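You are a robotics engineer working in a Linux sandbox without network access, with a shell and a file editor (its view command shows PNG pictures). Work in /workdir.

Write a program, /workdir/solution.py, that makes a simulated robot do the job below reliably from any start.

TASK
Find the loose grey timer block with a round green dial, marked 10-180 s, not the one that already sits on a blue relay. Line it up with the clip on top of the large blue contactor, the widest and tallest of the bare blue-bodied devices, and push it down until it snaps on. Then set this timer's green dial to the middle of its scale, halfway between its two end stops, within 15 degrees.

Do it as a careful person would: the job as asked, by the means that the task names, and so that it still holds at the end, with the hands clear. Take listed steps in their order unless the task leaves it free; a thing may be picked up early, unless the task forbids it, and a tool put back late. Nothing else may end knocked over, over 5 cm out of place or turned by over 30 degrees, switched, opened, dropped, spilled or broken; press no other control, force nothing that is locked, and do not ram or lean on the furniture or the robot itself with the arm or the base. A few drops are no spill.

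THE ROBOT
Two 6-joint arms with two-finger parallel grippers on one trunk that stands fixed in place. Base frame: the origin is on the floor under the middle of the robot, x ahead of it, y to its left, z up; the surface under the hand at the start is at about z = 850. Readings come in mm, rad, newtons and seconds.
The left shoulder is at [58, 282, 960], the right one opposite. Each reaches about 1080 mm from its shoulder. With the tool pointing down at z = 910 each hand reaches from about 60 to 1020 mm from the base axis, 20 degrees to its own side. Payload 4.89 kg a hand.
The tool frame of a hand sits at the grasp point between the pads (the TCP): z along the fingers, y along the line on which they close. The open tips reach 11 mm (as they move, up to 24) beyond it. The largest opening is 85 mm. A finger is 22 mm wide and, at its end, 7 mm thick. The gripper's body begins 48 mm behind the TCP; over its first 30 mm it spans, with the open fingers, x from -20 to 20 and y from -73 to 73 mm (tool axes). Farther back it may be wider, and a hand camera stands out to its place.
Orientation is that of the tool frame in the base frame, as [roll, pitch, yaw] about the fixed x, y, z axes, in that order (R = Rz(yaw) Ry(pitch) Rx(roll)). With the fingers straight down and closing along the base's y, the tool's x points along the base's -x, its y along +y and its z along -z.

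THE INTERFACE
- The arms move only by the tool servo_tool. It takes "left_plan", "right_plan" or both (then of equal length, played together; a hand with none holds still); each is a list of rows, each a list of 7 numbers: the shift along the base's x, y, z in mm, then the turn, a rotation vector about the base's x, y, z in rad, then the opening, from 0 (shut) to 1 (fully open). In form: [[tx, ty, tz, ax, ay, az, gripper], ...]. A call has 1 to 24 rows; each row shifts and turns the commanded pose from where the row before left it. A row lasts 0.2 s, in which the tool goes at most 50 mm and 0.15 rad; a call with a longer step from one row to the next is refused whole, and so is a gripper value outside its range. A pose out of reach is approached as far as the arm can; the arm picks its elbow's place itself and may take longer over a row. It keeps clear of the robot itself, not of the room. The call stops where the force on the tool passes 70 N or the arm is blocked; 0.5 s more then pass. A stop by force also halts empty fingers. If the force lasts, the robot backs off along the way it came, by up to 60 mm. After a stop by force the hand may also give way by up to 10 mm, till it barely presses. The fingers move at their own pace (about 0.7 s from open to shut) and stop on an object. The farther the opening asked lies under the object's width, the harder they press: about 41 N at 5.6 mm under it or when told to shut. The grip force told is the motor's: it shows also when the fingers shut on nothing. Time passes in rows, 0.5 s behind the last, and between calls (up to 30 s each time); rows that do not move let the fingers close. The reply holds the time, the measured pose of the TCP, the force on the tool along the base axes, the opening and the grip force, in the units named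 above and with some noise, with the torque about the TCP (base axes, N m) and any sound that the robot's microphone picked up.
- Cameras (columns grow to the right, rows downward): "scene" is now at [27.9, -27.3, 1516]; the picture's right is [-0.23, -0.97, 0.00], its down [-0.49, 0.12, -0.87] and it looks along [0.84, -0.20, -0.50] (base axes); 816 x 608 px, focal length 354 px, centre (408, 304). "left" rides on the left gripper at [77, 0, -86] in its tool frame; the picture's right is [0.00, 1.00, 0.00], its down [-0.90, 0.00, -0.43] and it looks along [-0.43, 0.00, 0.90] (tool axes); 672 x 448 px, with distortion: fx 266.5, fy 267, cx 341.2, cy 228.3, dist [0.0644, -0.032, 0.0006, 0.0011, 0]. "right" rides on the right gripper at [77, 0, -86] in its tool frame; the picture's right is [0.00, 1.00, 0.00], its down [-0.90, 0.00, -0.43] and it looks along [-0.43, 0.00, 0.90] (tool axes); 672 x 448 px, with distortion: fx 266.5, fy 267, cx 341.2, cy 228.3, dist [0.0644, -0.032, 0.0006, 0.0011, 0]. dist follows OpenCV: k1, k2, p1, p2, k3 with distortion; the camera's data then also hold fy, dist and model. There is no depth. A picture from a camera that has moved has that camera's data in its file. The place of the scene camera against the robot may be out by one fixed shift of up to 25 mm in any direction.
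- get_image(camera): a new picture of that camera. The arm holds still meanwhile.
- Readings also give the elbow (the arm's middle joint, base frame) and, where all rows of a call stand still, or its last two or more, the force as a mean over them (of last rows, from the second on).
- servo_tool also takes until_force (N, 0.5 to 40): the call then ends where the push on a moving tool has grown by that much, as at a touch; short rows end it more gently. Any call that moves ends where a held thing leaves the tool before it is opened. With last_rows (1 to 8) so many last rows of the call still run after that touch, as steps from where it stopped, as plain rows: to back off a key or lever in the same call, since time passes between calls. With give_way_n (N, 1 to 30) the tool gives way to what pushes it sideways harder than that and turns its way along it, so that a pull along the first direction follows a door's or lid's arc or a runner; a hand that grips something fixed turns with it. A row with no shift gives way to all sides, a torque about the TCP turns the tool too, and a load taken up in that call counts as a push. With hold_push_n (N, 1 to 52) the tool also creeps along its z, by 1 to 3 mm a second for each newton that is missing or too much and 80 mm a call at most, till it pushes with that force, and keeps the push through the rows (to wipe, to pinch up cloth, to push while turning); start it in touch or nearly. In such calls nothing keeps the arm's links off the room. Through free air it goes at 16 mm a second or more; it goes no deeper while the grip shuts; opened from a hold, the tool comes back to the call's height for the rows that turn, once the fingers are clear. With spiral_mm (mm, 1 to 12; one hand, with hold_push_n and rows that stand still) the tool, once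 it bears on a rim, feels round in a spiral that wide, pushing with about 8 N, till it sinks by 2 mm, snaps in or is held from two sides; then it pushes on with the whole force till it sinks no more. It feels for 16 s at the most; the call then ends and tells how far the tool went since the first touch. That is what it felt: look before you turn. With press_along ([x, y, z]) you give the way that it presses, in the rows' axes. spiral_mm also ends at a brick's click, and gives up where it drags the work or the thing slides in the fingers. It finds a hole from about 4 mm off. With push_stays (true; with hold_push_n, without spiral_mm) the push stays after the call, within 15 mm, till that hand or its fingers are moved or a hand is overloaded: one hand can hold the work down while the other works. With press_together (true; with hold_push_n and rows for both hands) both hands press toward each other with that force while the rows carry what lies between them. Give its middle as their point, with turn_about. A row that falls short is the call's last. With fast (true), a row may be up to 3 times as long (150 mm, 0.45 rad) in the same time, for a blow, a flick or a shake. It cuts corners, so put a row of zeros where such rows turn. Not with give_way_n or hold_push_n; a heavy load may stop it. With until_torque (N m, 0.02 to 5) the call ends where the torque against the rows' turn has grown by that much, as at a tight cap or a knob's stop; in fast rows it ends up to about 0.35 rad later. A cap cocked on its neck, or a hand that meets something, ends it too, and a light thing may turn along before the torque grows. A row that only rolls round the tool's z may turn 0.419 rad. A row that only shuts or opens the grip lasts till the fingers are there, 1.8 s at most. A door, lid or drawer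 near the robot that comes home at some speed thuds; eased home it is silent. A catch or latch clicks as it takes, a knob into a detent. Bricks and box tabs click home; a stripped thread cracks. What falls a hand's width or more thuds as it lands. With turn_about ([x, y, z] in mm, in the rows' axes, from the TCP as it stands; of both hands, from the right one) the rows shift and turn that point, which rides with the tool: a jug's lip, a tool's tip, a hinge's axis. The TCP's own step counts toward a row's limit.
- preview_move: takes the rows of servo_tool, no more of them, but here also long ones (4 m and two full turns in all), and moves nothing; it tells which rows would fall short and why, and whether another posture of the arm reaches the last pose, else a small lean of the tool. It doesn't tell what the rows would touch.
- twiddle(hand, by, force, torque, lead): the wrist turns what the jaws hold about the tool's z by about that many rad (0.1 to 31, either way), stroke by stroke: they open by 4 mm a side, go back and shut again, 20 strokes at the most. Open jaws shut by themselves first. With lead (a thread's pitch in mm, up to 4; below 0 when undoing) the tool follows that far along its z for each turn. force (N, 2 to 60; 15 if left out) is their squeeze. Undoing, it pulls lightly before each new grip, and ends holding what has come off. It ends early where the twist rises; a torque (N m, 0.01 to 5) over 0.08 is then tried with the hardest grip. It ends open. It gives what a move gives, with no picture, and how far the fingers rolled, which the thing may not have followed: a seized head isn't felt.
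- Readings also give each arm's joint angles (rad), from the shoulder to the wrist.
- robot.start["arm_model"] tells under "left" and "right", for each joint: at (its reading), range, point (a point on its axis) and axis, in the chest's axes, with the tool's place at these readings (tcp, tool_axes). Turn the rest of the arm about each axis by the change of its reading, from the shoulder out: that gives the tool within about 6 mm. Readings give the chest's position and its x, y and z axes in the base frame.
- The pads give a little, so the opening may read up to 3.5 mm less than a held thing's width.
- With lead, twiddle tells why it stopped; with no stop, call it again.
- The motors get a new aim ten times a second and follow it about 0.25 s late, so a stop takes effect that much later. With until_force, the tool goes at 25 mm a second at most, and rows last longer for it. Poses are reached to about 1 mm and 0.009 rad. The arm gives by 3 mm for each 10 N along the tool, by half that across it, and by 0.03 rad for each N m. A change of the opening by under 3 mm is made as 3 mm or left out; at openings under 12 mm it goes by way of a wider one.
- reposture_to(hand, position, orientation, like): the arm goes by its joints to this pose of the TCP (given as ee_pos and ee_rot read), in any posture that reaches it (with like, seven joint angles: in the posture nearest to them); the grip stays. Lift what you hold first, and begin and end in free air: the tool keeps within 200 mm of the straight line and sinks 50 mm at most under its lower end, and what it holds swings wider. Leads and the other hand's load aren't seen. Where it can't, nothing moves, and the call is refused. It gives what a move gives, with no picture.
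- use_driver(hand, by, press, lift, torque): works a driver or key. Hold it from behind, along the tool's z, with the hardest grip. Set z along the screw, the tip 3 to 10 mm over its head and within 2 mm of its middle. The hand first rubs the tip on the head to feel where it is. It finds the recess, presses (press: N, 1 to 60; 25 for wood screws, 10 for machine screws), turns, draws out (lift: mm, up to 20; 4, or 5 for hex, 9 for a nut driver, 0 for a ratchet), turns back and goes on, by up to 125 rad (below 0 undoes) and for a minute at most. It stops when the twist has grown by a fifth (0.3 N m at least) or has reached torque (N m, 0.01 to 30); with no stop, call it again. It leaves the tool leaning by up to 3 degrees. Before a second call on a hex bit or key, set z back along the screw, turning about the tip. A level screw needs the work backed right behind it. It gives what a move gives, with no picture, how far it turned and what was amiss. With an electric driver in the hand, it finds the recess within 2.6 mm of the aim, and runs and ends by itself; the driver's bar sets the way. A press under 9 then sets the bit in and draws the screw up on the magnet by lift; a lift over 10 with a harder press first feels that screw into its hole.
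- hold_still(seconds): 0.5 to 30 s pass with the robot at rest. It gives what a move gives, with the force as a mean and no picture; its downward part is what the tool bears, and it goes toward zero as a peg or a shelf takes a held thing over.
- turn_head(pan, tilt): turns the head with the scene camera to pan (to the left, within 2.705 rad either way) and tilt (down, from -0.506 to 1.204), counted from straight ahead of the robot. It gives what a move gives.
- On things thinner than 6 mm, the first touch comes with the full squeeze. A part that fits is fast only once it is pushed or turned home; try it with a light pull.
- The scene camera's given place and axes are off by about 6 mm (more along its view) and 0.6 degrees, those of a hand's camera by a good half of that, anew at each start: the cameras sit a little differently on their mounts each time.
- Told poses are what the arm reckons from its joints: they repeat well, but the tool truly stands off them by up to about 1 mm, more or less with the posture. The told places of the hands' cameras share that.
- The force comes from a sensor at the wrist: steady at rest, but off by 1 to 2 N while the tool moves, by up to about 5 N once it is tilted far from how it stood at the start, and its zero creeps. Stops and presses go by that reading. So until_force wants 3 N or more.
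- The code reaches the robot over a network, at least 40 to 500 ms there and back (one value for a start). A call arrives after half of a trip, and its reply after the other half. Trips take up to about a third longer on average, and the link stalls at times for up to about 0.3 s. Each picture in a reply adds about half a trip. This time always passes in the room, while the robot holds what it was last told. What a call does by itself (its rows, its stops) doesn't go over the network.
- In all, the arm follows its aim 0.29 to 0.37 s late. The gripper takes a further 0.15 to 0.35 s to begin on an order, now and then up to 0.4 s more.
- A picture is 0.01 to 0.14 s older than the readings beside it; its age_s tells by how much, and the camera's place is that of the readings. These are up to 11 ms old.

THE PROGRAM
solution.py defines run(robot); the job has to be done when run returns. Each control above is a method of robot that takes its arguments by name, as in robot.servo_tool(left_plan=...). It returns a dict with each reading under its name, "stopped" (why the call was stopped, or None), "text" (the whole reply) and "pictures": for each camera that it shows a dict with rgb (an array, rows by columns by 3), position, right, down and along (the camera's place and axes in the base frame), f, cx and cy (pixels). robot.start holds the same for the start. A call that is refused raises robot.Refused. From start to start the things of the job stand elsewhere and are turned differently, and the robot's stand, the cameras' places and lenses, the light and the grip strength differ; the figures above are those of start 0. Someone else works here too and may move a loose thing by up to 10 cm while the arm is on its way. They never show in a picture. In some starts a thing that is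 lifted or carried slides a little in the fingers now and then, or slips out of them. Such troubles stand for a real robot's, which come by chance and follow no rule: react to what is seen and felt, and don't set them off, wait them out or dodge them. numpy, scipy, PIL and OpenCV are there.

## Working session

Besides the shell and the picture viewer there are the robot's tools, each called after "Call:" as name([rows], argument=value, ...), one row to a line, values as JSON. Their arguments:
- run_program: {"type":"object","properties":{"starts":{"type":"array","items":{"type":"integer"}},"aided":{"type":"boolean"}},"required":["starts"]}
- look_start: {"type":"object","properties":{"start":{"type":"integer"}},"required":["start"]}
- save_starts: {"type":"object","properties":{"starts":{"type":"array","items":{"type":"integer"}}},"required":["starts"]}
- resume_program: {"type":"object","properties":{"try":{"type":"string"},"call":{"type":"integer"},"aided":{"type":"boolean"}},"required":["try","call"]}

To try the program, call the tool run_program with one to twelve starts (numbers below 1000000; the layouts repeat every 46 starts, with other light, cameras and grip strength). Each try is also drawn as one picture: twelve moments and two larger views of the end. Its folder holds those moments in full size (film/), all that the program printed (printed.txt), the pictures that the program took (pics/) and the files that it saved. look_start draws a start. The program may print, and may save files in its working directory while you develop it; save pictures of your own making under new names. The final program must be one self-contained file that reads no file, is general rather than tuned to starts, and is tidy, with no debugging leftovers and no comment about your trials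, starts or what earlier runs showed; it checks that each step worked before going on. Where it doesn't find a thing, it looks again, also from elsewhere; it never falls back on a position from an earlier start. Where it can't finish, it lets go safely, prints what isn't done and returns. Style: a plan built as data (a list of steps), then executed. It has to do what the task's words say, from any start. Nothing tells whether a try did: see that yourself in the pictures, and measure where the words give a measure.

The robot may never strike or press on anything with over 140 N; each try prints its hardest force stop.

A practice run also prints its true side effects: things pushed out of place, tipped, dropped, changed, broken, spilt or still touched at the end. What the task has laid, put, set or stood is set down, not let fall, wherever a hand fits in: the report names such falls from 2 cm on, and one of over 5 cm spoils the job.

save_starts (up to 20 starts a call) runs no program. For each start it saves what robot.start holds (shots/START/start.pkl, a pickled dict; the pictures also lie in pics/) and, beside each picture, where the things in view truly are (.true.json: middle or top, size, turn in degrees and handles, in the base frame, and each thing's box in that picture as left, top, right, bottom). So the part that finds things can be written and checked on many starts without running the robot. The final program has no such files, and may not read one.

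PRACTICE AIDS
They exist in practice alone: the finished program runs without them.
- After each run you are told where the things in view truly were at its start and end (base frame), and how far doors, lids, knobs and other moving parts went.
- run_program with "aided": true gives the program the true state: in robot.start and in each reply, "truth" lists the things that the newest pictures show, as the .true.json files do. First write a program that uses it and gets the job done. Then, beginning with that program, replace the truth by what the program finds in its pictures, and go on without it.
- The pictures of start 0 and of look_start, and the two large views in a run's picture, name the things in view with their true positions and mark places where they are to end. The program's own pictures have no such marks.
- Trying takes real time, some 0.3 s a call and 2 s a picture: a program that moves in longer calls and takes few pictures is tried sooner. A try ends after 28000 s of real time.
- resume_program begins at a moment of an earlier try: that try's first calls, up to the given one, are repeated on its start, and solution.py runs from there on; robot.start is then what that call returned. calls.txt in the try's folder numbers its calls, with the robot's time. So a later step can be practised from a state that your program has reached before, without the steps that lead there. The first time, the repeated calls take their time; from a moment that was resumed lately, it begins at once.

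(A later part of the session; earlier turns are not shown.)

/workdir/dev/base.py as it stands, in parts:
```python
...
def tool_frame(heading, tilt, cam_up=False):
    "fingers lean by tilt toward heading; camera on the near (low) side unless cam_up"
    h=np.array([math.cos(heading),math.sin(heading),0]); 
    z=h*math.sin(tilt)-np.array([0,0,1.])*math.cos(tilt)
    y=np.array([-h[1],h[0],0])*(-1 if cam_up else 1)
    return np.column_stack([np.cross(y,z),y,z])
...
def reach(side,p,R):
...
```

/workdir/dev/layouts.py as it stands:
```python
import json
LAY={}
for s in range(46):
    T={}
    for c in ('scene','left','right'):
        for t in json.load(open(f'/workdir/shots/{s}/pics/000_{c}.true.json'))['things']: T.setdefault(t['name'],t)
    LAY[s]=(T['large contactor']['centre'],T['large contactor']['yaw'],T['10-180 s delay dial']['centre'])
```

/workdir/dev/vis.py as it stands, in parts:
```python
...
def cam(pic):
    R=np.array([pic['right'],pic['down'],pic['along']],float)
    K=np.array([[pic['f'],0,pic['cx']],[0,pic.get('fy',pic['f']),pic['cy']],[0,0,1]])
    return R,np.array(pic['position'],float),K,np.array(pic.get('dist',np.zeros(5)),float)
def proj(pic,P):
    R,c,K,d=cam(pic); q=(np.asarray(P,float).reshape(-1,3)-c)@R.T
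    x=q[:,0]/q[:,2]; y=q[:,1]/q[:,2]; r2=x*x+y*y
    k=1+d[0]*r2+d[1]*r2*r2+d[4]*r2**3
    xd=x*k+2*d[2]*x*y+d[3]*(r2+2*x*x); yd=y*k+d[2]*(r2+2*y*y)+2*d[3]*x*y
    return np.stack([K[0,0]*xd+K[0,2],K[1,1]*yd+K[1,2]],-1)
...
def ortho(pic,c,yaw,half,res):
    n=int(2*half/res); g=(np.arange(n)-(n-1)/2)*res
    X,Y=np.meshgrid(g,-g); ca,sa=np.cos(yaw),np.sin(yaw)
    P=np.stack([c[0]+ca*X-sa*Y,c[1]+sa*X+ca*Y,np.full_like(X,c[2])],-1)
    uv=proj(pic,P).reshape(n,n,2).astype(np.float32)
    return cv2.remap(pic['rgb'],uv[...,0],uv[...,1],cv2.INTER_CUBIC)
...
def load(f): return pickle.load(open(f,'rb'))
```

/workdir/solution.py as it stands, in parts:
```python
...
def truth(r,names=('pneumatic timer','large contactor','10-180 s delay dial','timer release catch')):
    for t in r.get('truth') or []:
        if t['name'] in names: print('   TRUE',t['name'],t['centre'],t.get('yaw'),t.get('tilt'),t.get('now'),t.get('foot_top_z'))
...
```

Call:
resume_program(try="runs/008_start91", call=181, aided=true)

```text
start 91: the program ran to its end; ended at 227 s after 29 calls; force stops 0; side effects: none; picture: runs/010_start91/film.png
truly, at the start (base frame, mm): large contactor middle [736.0, -9.0, 896.0], turned -37.0 degrees; 10-180 s delay dial middle [830.0, -70.0, 903.0], turned to -90.0 degrees (shut -135.0, open 135.0); green box middle [810.0, -350.0, 888.0], turned -90.0 degrees; terminal screwdriver middle [815.0, -215.0, 865.0], turned -2.0 degrees; level timer mode dial middle [749.0, 188.0, 915.0], turned to -0.0 degrees (shut -135.0, open 135.0); level timer range dial middle [762.0, 189.0, 915.0], turned to -0.0 degrees (shut -135.0, open 135.0); contact carrier middle [737.0, -8.0, 938.0], slid to -0.0 (shut 0.0, open 4.0); level timer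 time dial middle [775.0, 189.0, 917.0], turned to -0.0 degrees (shut -135.0, open 135.0); time relay middle [773.0, 142.0, 890.0], turned -90.0 degrees; phase monitor middle [773.0, 163.0, 890.0], turned -90.0 degrees; time relay middle [774.0, 119.0, 890.0], turned -90.0 degrees; level timer middle [765.0, 186.0, 882.0], turned -88.0 degrees; current dial middle [819.0, 100.0, 926.0], turned to 0.0 degrees (shut -135.0, open 135.0); float switch lead middle [794.0, 215.0, 899.0]; starter stop button middle [819.0, 86.0, 922.0], slid to 4.0 (shut 0.0, open 4.0); push-button contact block middle [748.0, 71.0, 863.0], turned -87.0 degrees
truly, at the end (base frame, mm): large contactor middle [738.0, -12.0, 896.0], turned -51.0 degrees; 10-180 s delay dial middle [739.0, -11.0, 993.0], turned to -13.6 degrees (shut -135.0, open 135.0); pneumatic timer middle [739.0, -11.0, 965.0], turned 129.0 degrees; timer release catch middle [755.0, 2.0, 959.0], turned to -0.0 degrees (shut 0.0, open 16.0); starter start button middle [820.0, 70.0, 926.0], slid to 0.0 (shut 0.0, open 4.0); starter stop button middle [819.0, 86.0, 922.0], slid to 4.0 (shut 0.0, open 4.0); time relay time dial middle [778.0, 124.0, 931.0], turned to 0.0 degrees (shut -135.0, open 135.0); current dial middle [819.0, 100.0, 926.0], turned to 0.0 degrees (shut -135.0, open 135.0); time relay range dial middle [787.0, 124.0, 931.0], turned to 0.0 degrees (shut -135.0, open 135.0); push-button contact block middle [748.0, 71.0, 863.0], turned -87.0 degrees; motor starter middle [819.0, 84.0, 887.0], turned -89.0 degrees; time relay middle [774.0, 119.0, 890.0], turned -90.0 degrees; time relay middle [773.0, 142.0, 890.0], turned -90.0 degrees; phase monitor middle [773.0, 163.0, 890.0], turned -90.0 degrees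; level timer mode dial middle [749.0, 188.0, 915.0], turned to -0.0 degrees (shut -135.0, open 135.0); level timer range dial middle [762.0, 189.0, 915.0], turned to -0.0 degrees (shut -135.0, open 135.0)
truly, parts that move: 10-180 s delay dial turns from -135 (shut) to 135 (open) degrees: -90 at the start, -90 to -13.6 on the way, -13.6 at the end; level timer mode dial turns from -135 (shut) to 135 (open) degrees: -0 at the start, -0 to -0 on the way, -0 at the end; level timer range dial turns from -135 (shut) to 135 (open) degrees: -0 at the start, -0 to -0 on the way, -0 at the end; contact carrier slides from 0 (shut) to 4 (open) mm: -0 at the start, -0 to -0 on the way, -0 at the end; level timer time dial turns from -135 (shut) to 135 (open) degrees: -0 at the start, -0 to -0 on the way, -0 at the end; current dial turns from -135 (shut) to 135 (open) degrees: 0 at the start, 0 to 0 on the way, 0 at the end; starter stop button slides from 0 (shut) to 4 (open) mm: 4 at the start, 4 to 4 on the way, 4 at the end; timer release catch turns from 0 (shut) to 16 (open) degrees: -0 at the start, -0 to -0 on the way, -0 at the end
.5, 1014.7] rot [3.14, 0.005, -2.972] F [-0.4, -0.3, 0.5] M [0.04, -0.06, 0.02] w 42.5 0.0 | None | []
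grip p [738.5, -9.3, 1015.1] rot [3.14, 0.005, -2.972] F [-0.7, 1.3, 1.2] M [0.02, -0.04, 0.04] w 34.1 45.0 | None | []
   TRUE large contactor [737.0, -11.0, 896.0] -36.0 0 None [850.0, 942.0]
   TRUE 10-180 s delay dial [738.0, -10.0, 994.0] None None -90.0 None
turn p [739.1, -10.0, 1014.9] rot [-3.142, 0.008, 3.119] F [-0.1, 0.6, 4.6] M [0.03, 0.01, 0.09] w 34.1 44.8 | None | []
   TRUE large contactor [738.0, -12.0, 896.0] -47.0 0 None [850.0, 942.0]
   TRUE 10-180 s delay dial [739.0, -11.0, 993.0] None None -89.6 None
turn p [739.4, -10.2, 1014.9] rot [3.14, 0.011, 2.92] F [0.1, 0.4, 7.9] M [0.01, 0.04, 0.15] w 34.1 44.6 | None | []
   TRUE large contactor [738.0, -12.0, 896.0] -50.0 0 None [850.0, 942.0]
   TRUE 10-180 s delay dial [739.0, -11.0, 993.0] None None -81.9 None
turn p [739.5, -10.3, 1014.9] rot [3.14, 0.011, 2.717] F [1.3, 0.1, 9.7] M [-0.11, -0.18, 0.16] w 34.1 45.5 | None | []
   TRUE large contactor [738.0, -12.0, 896.0] -50.0 0 None [850.0, 942.0]
   TRUE 10-180 s delay dial [739.0, -11.0, 993.0] None None -70.2 None
turn p [739.5, -10.4, 1014.9] rot [3.14, 0.011, 2.518] F [1.1, -0.3, 13.5] M [-0.09, -0.12, 0.16] w 34.1 44.4 | None | []
   TRUE large contactor [738.0, -12.0, 896.0] -51.0 0 None [850.0, 942.0]
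   TRUE 10-180 s delay dial [739.0, -11.0, 993.0] None None -59.2 None
turn p [739.6, -10.4, 1014.9] rot [3.14, 0.012, 2.318] F [-1.0, -3.2, 15.2] M [-0.09, -0.14, 0.15] w 34.1 45.0 | None | []
   TRUE large contactor [738.0, -12.0, 896.0] -51.0 0 None [850.0, 942.0]
   TRUE 10-180 s delay dial [739.0, -11.0, 993.0] None None -47.6 None
turn p [739.6, -10.6, 1014.9] rot [3.14, 0.012, 2.117] F [-1.0, -3.6, 18.7] M [-0.07, -0.07, 0.16] w 34.1 44.7 | None | []
   TRUE large contactor [738.0, -12.0, 896.0] -51.0 0 None [850.0, 942.0]
   TRUE 10-180 s delay dial [739.0, -11.0, 993.0] None None -36.2 None
turn p [739.5, -10.8, 1014.8] rot [3.138, 0.009, 1.918] F [-0.5, -2.7, 21.0] M [-0.3, 0.05, 0.15] w 34.1 44.9 | None | []
   TRUE large contactor [738.0, -12.0, 896.0] -51.0 0 None [850.0, 942.0]
   TRUE 10-180 s delay dial [739.0, -11.0, 993.0] None None -24.9 None
turn p [739.5, -10.9, 1014.8] rot [3.134, 0.009, 1.719] F [-1.5, -3.0, 24.5] M [-0.14, -0.01, 0.12] w 34.1 44.7 | None | []
   TRUE large contactor [738.0, -12.0, 896.0] -51.0 0 None [850.0, 942.0]
   TRUE 10-180 s delay dial [739.0, -11.0, 993.0] None None -13.7 None
```

```bash
cd /workdir; python3 - <<'E'
import sys; sys.path.insert(0,'dev')
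from vis import *
import math
def ann(im,half,res):
    im=im[...,::-1].copy(); n=im.shape[0]
    for v in range(-int(half)//5*5,int(half)+1,5):
        q=int((n-1)/2+v/res)
        cv2.line(im,(q,0),(q,6 if v%10 else 14),(0,0,255),1); cv2.line(im,(0,q),(6 if v%10 else 14,q),(0,0,255),1)
    return im
a=ann(ortho(load('runs/005_start1/c12.pkl')['pic'],[813,4.5,942],math.radians(77),48,0.14),48,.14)
b=ann(ortho(load('runs/005_start1/t1.pkl')['pic'],[780,-70,899.5],math.radians(-90),34.3,0.1),34.3,.1)
n=min(a.shape[0],b.shape[0])
cv2.imwrite('pics/m.png',np.hstack([a[:n,:n],b[:n,:n]]))
E
python3 - <<'E'
import sys; sys.path.insert(0,'/workdir/dev')
from base import *
from layouts import LAY
def ok(side,p,hd,t):
    R=tool_frame(hd,math.radians(t),True)
    m,roll=reach(side,p,R); return m>8 and abs(roll)<3.054-0.03
for s,(c,yaw,t) in LAY.items():
    o=f'{s:2d} R {math.hypot(c[0]-60,c[1]+420):.0f} {math.hypot(c[0]-60,c[1]-420):.0f}'
    for name,off in(('X',90),('Y',0)):
        o+=' | '+name
        for side in('right','left'):
            best=[]
            for turn in sorted(range(-90,91,2),key=abs):
              for k in(0,180):
                hd=math.radians(yaw+off+k+turn)
                p=np.array([c[0],c[1],992.])-3*np.array([math.cos(hd),math.sin(hd),0])
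                for tl in range(20,56,5):
                    if ok(side,p,hd,tl): best.append((tl,int((yaw+off+k+turn+180)%360-180),turn)); break
              if best: break
            o+=f' {side[0]}:{str(min(best)) if best else "-":16}'
    print(o)
E
```

```text
 0 R 985 1037 | X r:(55, 80, -2)     l:(55, -66, 32)    | Y r:(30, -8, 0)      l:(45, -8, 0)     
 1 R 864 858 | X r:(20, -13, 0)     l:(20, -13, 0)     | Y r:(20, 77, 0)      l:(20, -103, 0)   
 2 R 1017 1078 | X r:(40, -5, 0)      l:-                | Y r:(55, 67, -18)    l:-               
 3 R 949 898 | X r:(25, 73, 0)      l:(35, -103, 4)    | Y r:(25, -17, 0)     l:(20, -23, -6)   
 4 R 940 977 | X r:(55, -49, 2)     l:(25, -51, 0)     | Y r:(20, 39, 0)      l:(55, 31, -8)    
 5 R 931 972 | X r:(20, 7, -6)      l:(30, 13, 0)      | Y r:(55, 97, -6)     l:(35, -77, 0)    
 6 R 968 892 | X r:(55, 96, 0)      l:(20, -84, 0)     | Y r:(25, 6, 0)       l:(20, 6, 0)      
 7 R 1014 993 | X r:(40, 5, 0)       l:(35, 5, 0)       | Y r:(55, 75, -20)    l:(55, -81, 4)    
 8 R 928 873 | X r:(20, 8, 0)       l:(20, 8, 0)       | Y r:(35, 98, 0)      l:(20, -82, 0)    
 9 R 1049 1083 | X r:(55, -5, 54)     l:-                | Y r:(45, 31, 0)      l:-               
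10 R 1039 1100 | X r:(55, 57, -4)     l:-                | Y r:(55, -13, 16)    l:-               
11 R 888 947 | X r:(20, -43, 0)     l:(20, -43, 0)     | Y r:(20, 47, 0)      l:(55, 39, -8)    
12 R 934 908 | X r:(25, 79, 0)      l:(35, -101, 0)    | Y r:(20, -11, 0)     l:(20, -9, 2)     
13 R 1021 1086 | X r:(40, -1, 0)      l:-                | Y r:(55, 65, -24)    l:-               
14 R 957 985 | X r:(20, -1, 0)      l:(30, -1, 0)      | Y r:(50, 89, 0)      l:(55, -87, 4)    
15 R 1051 1038 | X r:(55, 0, 2)       l:(45, -2, 0)      | Y r:(55, 54, -34)    l:(55, -60, 32)   
16 R 955 1053 | X r:(50, 85, -8)     l:(55, -59, 28)    | Y r:(20, 3, 0)       l:(55, -7, -10)   
17 R 1044 1088 | X r:(55, 54, -18)    l:-                | Y r:(55, -10, 8)     l:-               
18 R 885 943 | X r:(20, 58, 0)      l:(55, 40, -18)    | Y r:(20, -32, 0)     l:(20, -32, 0)    
19 R 1037 1094 | X r:(50, -7, 0)      l:-                | Y r:(55, 57, -26)    l:-               
20 R 951 1061 | X r:(20, 3, 0)       l:(55, -13, -16)   | Y r:(55, 87, -6)     l:(55, -53, 34)   
21 R 928 994 | X r:(20, 28, 0)      l:(55, 22, -6)     | Y r:(55, -54, 8)     l:(35, -62, 0)    
22 R 993 999 | X r:(35, 59, 0)      l:(55, 25, -34)    | Y r:(55, -29, 2)     l:(30, -31, 0)    
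23 R 1001 917 | X r:(40, -9, 0)      l:(20, -5, 4)      | Y r:(50, 81, 0)      l:(50, -97, 2)    
24 R 1004 1012 | X r:(55, -24, 34)    l:(40, -58, 0)     | Y r:(30, 32, 0)      l:(55, 20, -12)   
25 R 994 1120 | X r:(55, 72, -18)    l:-                | Y r:(30, 0, 0)       l:-               
26 R 985 1070 | X r:(30, -1, 0)      l:(55, -33, -32)   | Y r:(55, 79, -10)    l:(55, -41, 50)   
27 R 949 1015 | X r:(20, 46, 0)      l:(55, 14, -32)    | Y r:(45, -44, 0)     l:(35, -44, 0)    
28 R 965 889 | X r:(55, 97, -4)     l:(20, -79, 0)     | Y r:(25, 11, 0)      l:(20, 11, 0)     
29 R 932 880 | X r:(20, 81, 0)      l:(20, -99, 0)     | Y r:(20, -9, 0)      l:(20, -9, 0)     
30 R 938 1053 | X r:(55, -55, 10)    l:(55, -61, 4)     | Y r:(20, 25, 0)      l:(55, -7, -32)   
31 R 1025 987 | X r:(45, 58, 0)      l:(55, 34, -24)    | Y r:(55, -12, 20)    l:(30, -32, 0)    
32 R 1004 1089 | X r:(35, 43, 0)      l:-                | Y r:(55, -31, 16)    l:-               
33 R 939 995 | X r:(55, 94, -10)    l:(45, -76, 0)     | Y r:(20, 6, -8)      l:(40, 14, 0)     
34 R 992 938 | X r:(35, -5, 0)      l:(20, -5, 0)      | Y r:(55, 85, 0)      l:(55, -95, 0)    
35 R 1047 1171 | X r:(50, 34, 0)      l:-                | Y r:(55, -14, 42)    l:-               
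36 R 945 974 | X r:(30, -29, 0)     l:(25, -29, 0)     | Y r:(20, 61, 0)      l:(55, 33, -28)   
37 R 937 987 | X r:(20, 30, 0)      l:(55, 26, -4)     | Y r:(55, -50, 10)    l:(30, -60, 0)    
38 R 959 944 | X r:(25, -5, 0)      l:(20, -5, 0)      | Y r:(40, 85, 0)      l:(50, -95, 0)    
39 R 960 1050 | X r:(30, 68, 0)      l:(55, -60, 52)    | Y r:(25, -22, 0)     l:(50, -14, 8)    
40 R 1044 1079 | X r:(45, 37, 0)      l:-                | Y r:(55, -9, 44)     l:-               
41 R 919 983 | X r:(45, 97, 0)      l:(45, -83, 0)     | Y r:(20, 7, 0)       l:(35, 7, 0)      
42 R 982 1048 | X r:(50, -34, 0)     l:(45, -34, 0)     | Y r:(30, 56, 0)      l:(55, -2, -58)   
43 R 1047 1072 | X r:(55, -7, 4)      l:(55, -29, -18)   | Y r:(55, 55, -24)    l:(55, -33, 68)   
44 R 972 1031 | X r:(55, 84, -26)    l:(55, -70, 0)     | Y r:(25, 20, 0)      l:(55, 8, -12)    
45 R 791 801 | X r:(20, 53, 0)      l:(20, -127, 0)    | Y r:(20, -37, 0)     l:(20, -37, 0)    
```

View /workdir/pics/m.png

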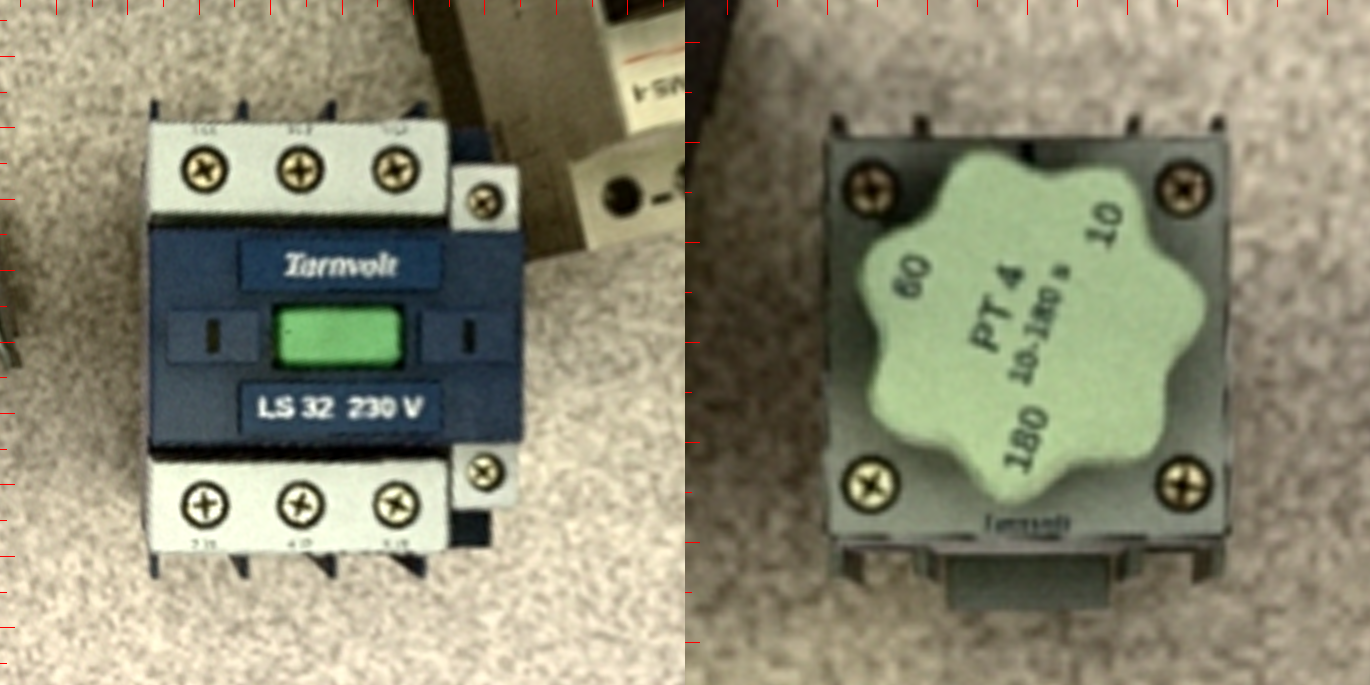

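```bash
cd /workdir; cat runs/005_start1/pics/011_right.json; echo; cat > dev/ba0.py <<'E'
import sys; sys.path.insert(0,'/workdir/dev')
from vis import *
import math
from scipy.optimize import least_squares
from scipy.spatial.transform import Rotation as Rot
def rz(a): return Rot.from_rotvec([0,0,a]).as_matrix()
def ring(res,r0,r1,r2):
    n=int(r2/res); g=np.arange(-n,n+1)*res; X,Y=np.meshgrid(g,g); r=np.hypot(X,Y)
    s=lambda x:1/(1+np.exp(-x/0.18))
    dark=s(r-r0)*s(r1-r); out=s(r-r1)*s(r2-r); inn=s(r0-r)*s(r-r0*0.6)
    return (0.7*out/out.sum()+0.3*inn/inn.sum()-dark/dark.sum()).astype(np.float32)
def screw(pic,P,rad,search):
    res=0.2; half=rad*1.4+search
    im=ortho(pic,P,0,half,res).astype(np.float32).mean(2); n=im.shape[0]
    k=ring(res,rad*0.72,rad,rad*1.35)
    sc=cv2.matchTemplate(np.log(im+20),k,cv2.TM_CCORR); j,i=np.unravel_index(sc.argmax(),sc.shape)
    if not(0<j<sc.shape[0]-1 and 0<i<sc.shape[1]-1): return None,0
    f=lambda a,b,c:0.5*(a-c)/(a-2*b+c)
    x=i+f(*sc[j,i-1:i+2])+(k.shape[0]-1)/2-(n-1)/2; y=j+f(*sc[j-1:j+2,i])+(k.shape[0]-1)/2-(n-1)/2
    return proj(pic,np.array(P)+[x*res,-y*res,0])[0],sc.max()
def corr(pic,x):
    R,c,K,d=cam(pic); R2=Rot.from_rotvec(x[3:6]).as_matrix()@R
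    p=dict(pic); p['right'],p['down'],p['along']=R2; p['position']=c+R.T@x[:3]; p['f']=pic['f']*(1+x[6]); p['fy']=pic['fy']*(1+x[6]); return p
def solve(pics,P0,rad,freef=False):
    x=np.zeros(7); P=np.array(P0,float)
    for search,thr in((5,0.25),(3,0.3),(1.5,0.3),(1.0,0.3)):
        obs=[]
        for a,pic in enumerate(pics):
            cp=corr(pic,x)
            for b in range(len(P)):
                uv,s=screw(cp,P[b],rad[b],search)
                if s>thr: obs.append((a,b,uv))
        def res(z):
            cps=[corr(p,z[:7]) for p in pics]; Q=z[7:].reshape(-1,3)
            return np.concatenate([(proj(cps[a],Q[b])[0]-uv)/0.3 for a,b,uv in obs]+[z[:3]/4,z[3:6]/0.008,[z[6]/(0.1 if freef else 1e-5)],(Q-P0).ravel()/10])
        r=least_squares(res,np.r_[x,P.ravel()],loss='soft_l1'); x=r.x[:7]; P=r.x[7:].reshape(-1,3)
        e=r.fun[:2*len(obs)]*0.3
    print(len(obs),'rms',np.sqrt((e**2).mean()).round(2),'med',np.median(abs(e)).round(2),'he',x.round(4))
    return x,P
if __name__=='__main__':
    T=np.array([[sx*16.6,sy*15.8,49.5] for sx in(-1,1) for sy in(-1,1)])
    for ff in(False,True):
        pics=[load('/workdir/runs/005_start1/t%d.pkl'%i)['pic'] for i in range(10)]
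        x,P=solve(pics,T@rz(-math.pi/2).T+[780,-70,850],[3.0]*4,ff); print(((P-[780,-70,850])@rz(-math.pi/2)).round(2))
        C=np.array([[x,sy*25.3,88] for x in(-20,-5.5,9) for sy in(-1,1)]+[[22,sy*20.3,88] for sy in(-1,1)])
        pics=[load('/workdir/runs/006_start45/c%d.pkl'%i)['pic'] for i in range(7)]
        Y=math.radians(-37); O=np.array([749.7,-35,850])
        x,P=solve(pics,C@rz(Y).T+O,[3.7]*6+[2.8]*2,ff); print(((P-O)@rz(Y)).round(2))
E
python3 dev/ba0.py
```

```text
{"position": [749.9, -70.3, 1032.6], "right": [-0.0044, 0.9999, 0.0181], "down": [0.9024, -0.0038, 0.4307], "along": [0.4307, 0.0183, -0.9023], "f": 266.5, "cx": 341.2, "cy": 228.3, "fy": 267.0, "dist": [0.0644, -0.032, 0.0006, 0.0011, 0], "model": "radial", "age_s": 0.026}
30 rms 0.2 med 0.14 he [-1.5961e+00 -9.4350e-01 -2.8565e+00  6.2000e-03 -5.1000e-03  1.9000e-03
  0.0000e+00]
[[-15.25 -15.03  47.79]
 [-15.28  15.45  47.84]
 [ 17.01 -14.92  47.8 ]
 [ 16.98  15.54  47.88]]
53 rms 0.18 med 0.1 he [ 2.1524e+00 -4.8913e+00 -1.8186e+00  6.8000e-03 -4.0000e-04 -2.9000e-03
  0.0000e+00]
[[-18.97 -23.76  87.  ]
 [-18.79  25.12  86.94]
 [ -5.01 -23.8   87.03]
 [ -4.82  25.07  86.96]
 [  8.93 -23.85  87.05]
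 [  9.13  25.04  87.  ]
 [ 21.89 -19.16  87.13]
 [ 22.09  20.24  87.02]]
31 rms 0.2 med 0.15 he [-1.5369e+00 -7.6980e-01 -3.4141e+00  3.3000e-03 -4.5000e-03  1.3000e-03
  1.3100e-02]
[[-15.14 -14.9   47.83]
 [-15.14  15.31  47.9 ]
 [ 16.87 -14.82  47.81]
 [ 16.82  15.42  47.82]]
53 rms 0.17 med 0.1 he [ 2.1783e+00 -5.0358e+00 -1.8129e+00  6.8000e-03 -2.0000e-04 -3.0000e-03
  5.6000e-03]
[[-19.01 -23.58  86.98]
 [-18.83  25.06  86.98]
 [ -5.12 -23.62  87.  ]
 [ -4.95  24.99  87.01]
 [  8.76 -23.67  87.01]
 [  8.92  24.97  87.04]
 [ 21.65 -19.01  87.09]
 [ 21.81  20.2   87.03]]
```

```bash
cd /workdir; cat > dev/mo.py <<'E'
import math, pickle
import numpy as np, cv2
from scipy.spatial.transform import Rotation
rad=math.radians
UP=np.array([0,0,1.])
def level(a): return np.array([math.cos(a),math.sin(a),0.])
def frame(pose):
    h=level(pose[3]); z=h*math.sin(pose[4])-UP*math.cos(pose[4]); y=np.cross(h,UP)
    return np.column_stack([np.cross(y,z),y,z])
def pose_of(p,yaw,tilt): return np.array([*p,yaw,tilt],float)
def posture(side,pose):
    s=1 if side=='right' else -1
    R=frame(pose); w=pose[:3]-242*R[:,2]-np.array([60,-420*s,960])
    psi=math.atan2(w[1],w[0])-s*math.asin(min(1,134/math.hypot(w[0],w[1])))
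    n=level(psi+math.pi/2); u=np.cross(R[:,2],n); u/=np.linalg.norm(u)
    roll=math.atan2(u@R[:,1],-u@R[:,0]); plain=psi+math.pi-pose[3]
    roll+=2*math.pi*round((plain-roll)/(2*math.pi))
    return 817-np.linalg.norm(w-100*u-s*134*n), roll
def reachable(side,pose,spare=8):
    m,r=posture(side,pose); return m>spare and abs(r)<3.02
def wind(side,pose):
    q=pose.copy(); q[3]+=2*math.pi*round(posture(side,pose)[1]/(2*math.pi)); return q
def clear_path(side,a,b): return all(reachable(side,a+(b-a)*t,4) for t in np.linspace(0,1,25)[1:])
class Hand:
    def __init__(s,robot,side):
        s.robot,s.side=robot,side; s.grip=1.0; s.aim=pose_of([0,0,0],math.pi,0); s.read(robot.start); s.resync()
    def read(s,r):
        s.r=r; s.p=np.array(r[s.side+'_ee_pos']); s.R=Rotation.from_euler('xyz',r[s.side+'_ee_rot']).as_matrix()
        s.F=np.array(r[s.side+'_ft_force']); s.M=np.array(r[s.side+'_ft_torque']); s.width=r[s.side+'_width']
        s.heard=[l for l in r['text'].split('\n') if l.startswith('heard')]
    def resync(s):
        yaw=math.atan2(s.R[0,1],-s.R[1,1]); yaw+=2*math.pi*round((s.aim[3]-yaw)/(2*math.pi))
        s.aim=pose_of(s.p,yaw,math.atan2(s.R[:,2]@level(yaw),-s.R[2,2])); s.aimR=s.R.copy()
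    def path(s,poses,**k):
        for i in range(0,len(poses),24):
            rows=[]
            for q in poses[i:i+24]:
                R=frame(q); rows.append([float(v) for v in(*(q[:3]-s.aim[:3]),*Rotation.from_matrix(R@s.aimR.T).as_rotvec(),s.grip)]); s.aim=q.copy(); s.aimR=R
            r=s.robot.servo_tool(**{s.side+'_plan':rows},**k); s.read(r)
            if s.heard: print('   HEARD',s.heard,r['t'])
            if r['stopped']:
                if 'as was asked' not in r['stopped']: print('STOPPED',r['stopped'])
                s.resync(); return r['stopped']
    def move(s,pose,step=45,turn=0.13,**k):
        d=pose-s.aim; n=max(1,math.ceil(np.linalg.norm(d[:3])/step),math.ceil(math.hypot(d[3],d[4])/turn))
        return s.path([s.aim+d*(i+1)/n for i in range(n)],**k)
    def shift(s,d,**k): return s.move(s.aim+[*d,0,0],**k)
    def fly(s,pose,**k):
        pose=wind(s.side,pose)
        if not reachable(s.side,pose): print('UNREACHABLE',pose,posture(s.side,pose))
        if not clear_path(s.side,s.aim,pose):
            home=np.array([700,-150 if s.side=='right' else 150,1090])
            s.move(pose_of(home,s.aim[3],0),**k); s.move(pose_of(home,pose[3],0),**k)
        return s.move(pose,**k)
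    def jaws(s,mm):
        s.grip=mm/85; r=s.robot.servo_tool(**{s.side+'_plan':[[0,0,0,0,0,0,s.grip]]}); s.read(r)
    def look(s,name=None):
        r=s.robot.get_image(camera=s.side); s.read(r); pic=r['pictures'][s.side]; s.truth={}
        for t in r.get('truth') or []: s.truth.setdefault(t['name'],t)
        if name: pickle.dump({'pic':pic,'p':s.p,'R':s.R,'truth':r.get('truth'),'width':s.width},open(name+'.pkl','wb'))
        return pic
    def show(s,tag=''): print(tag,'t',s.r['t'],'p',s.p,'F',s.F,'M',s.M,'w',s.width,s.r[s.side+'_finger_force'])
def view(target,yaw,tilt,dist,off=rad(15)):
    q=pose_of([0,0,0],yaw,tilt); R=frame(q)
    q[:3]=np.asarray(target)-R@(np.array([77,0,-86])+dist*np.array([-math.sin(off),0,math.cos(off)])); return q
DIAL='10-180 s delay dial'
def tell(H,tag):
    T=H.truth; o=f"{tag} t={H.r['t']} w={H.width} "
    if DIAL in T: o+=f"dial {T[DIAL]['centre']} {T[DIAL]['now']} rel {np.round(np.array(T[DIAL]['centre'])-H.p,1)} "
    for n in('pneumatic timer','large contactor'):
        if n in T: o+=f"{n[:5]} {T[n]['centre']} y{T[n]['yaw']} t{T[n]['tilt']} "
    if 'timer release catch' in T: o+=f"catch {T['timer release catch']['now']}"
    print(o)
E
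cat > dev/e5.py <<'E'
def run(robot):
    L=Hand(robot,'left'); H=Hand(robot,'right')
    S={t['name']:t for t in robot.start['truth']}
    print('start',S[DIAL]['centre'],S['large contactor']['centre'],S['large contactor']['yaw'])
    L.move(pose_of([480,380,1150],math.pi,0))
    H.fly(pose_of([780,-110,1120],rad(-15),rad(35))); H.look('s0'); tell(H,'s0'); S.update(H.truth)
    H.fly(pose_of([780,10,1120],rad(-15),rad(35))); H.look('s1'); tell(H,'s1'); S.update(H.truth)
    T=np.array(S[DIAL]['centre']); C=np.array(S['large contactor']['centre'])+[0,0,44]
    for i,(yaw,tilt,d) in enumerate([(-5,55,170),(45,50,170)]):
        q=view(C,rad(yaw),rad(tilt),d)
        while not reachable('right',wind('right',q)): q[:3]-=5*level(rad(20))
        H.fly(q); H.look('c%d'%i); tell(H,'c%d'%i); S.update(H.truth)
    for i,(yaw,tilt,d) in enumerate([(75,35,210),(-30,35,210),(0,30,190)]):
        q=view(np.array(S[DIAL]['centre']),rad(yaw),rad(tilt),d)
        H.fly(q); H.look('t%d'%i); tell(H,'t%d'%i); S.update(H.truth)
    for name,yaw,z,op in(('X',0,890,62),('Y',90,902,66)):
        T=np.array(S[DIAL]['centre']); 
        g=wind('right',pose_of([T[0],T[1],z],rad(yaw),rad(30))); 
        if name=='X': g[:3]-=1.5*level(g[3])
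        else: g[:3]-=3*level(g[3])
        H.grip=op/85; H.fly(g+[0,0,110,0,0]); H.move(g+[0,0,40,0,0]); H.look(name+'pre'); tell(H,name+'pre')
        if np.abs(np.array(H.truth[DIAL]['centre'])-T).max()>2: print('moved'); return
        if H.move(g,step=5,until_force=5): H.show('blocked'); H.shift([0,0,110]); continue
        H.jaws(0); H.look(name+'g'); tell(H,name+'grasp')
        H.shift([0,0,105],step=25); H.look(name+'l'); tell(H,name+'lift')
        H.shift([-60,-40,0],step=25); H.look(); tell(H,name+'carry')
        H.shift([60,40,0],step=25); H.look(name+'c'); tell(H,name+'carry')
        if H.width<30: print('LOST'); H.jaws(85); H.shift([0,0,40]); H.look('lost'); tell(H,'lost'); return
        H.shift([0,0,-85],step=25); H.shift([0,0,-30],step=3,until_force=4); H.show('down'); H.jaws(op); H.shift([0,0,110]); H.look(); tell(H,name+'end'); S.update(H.truth)
E
cat dev/mo.py dev/e5.py > solution.py
```

```text
(no output)
```

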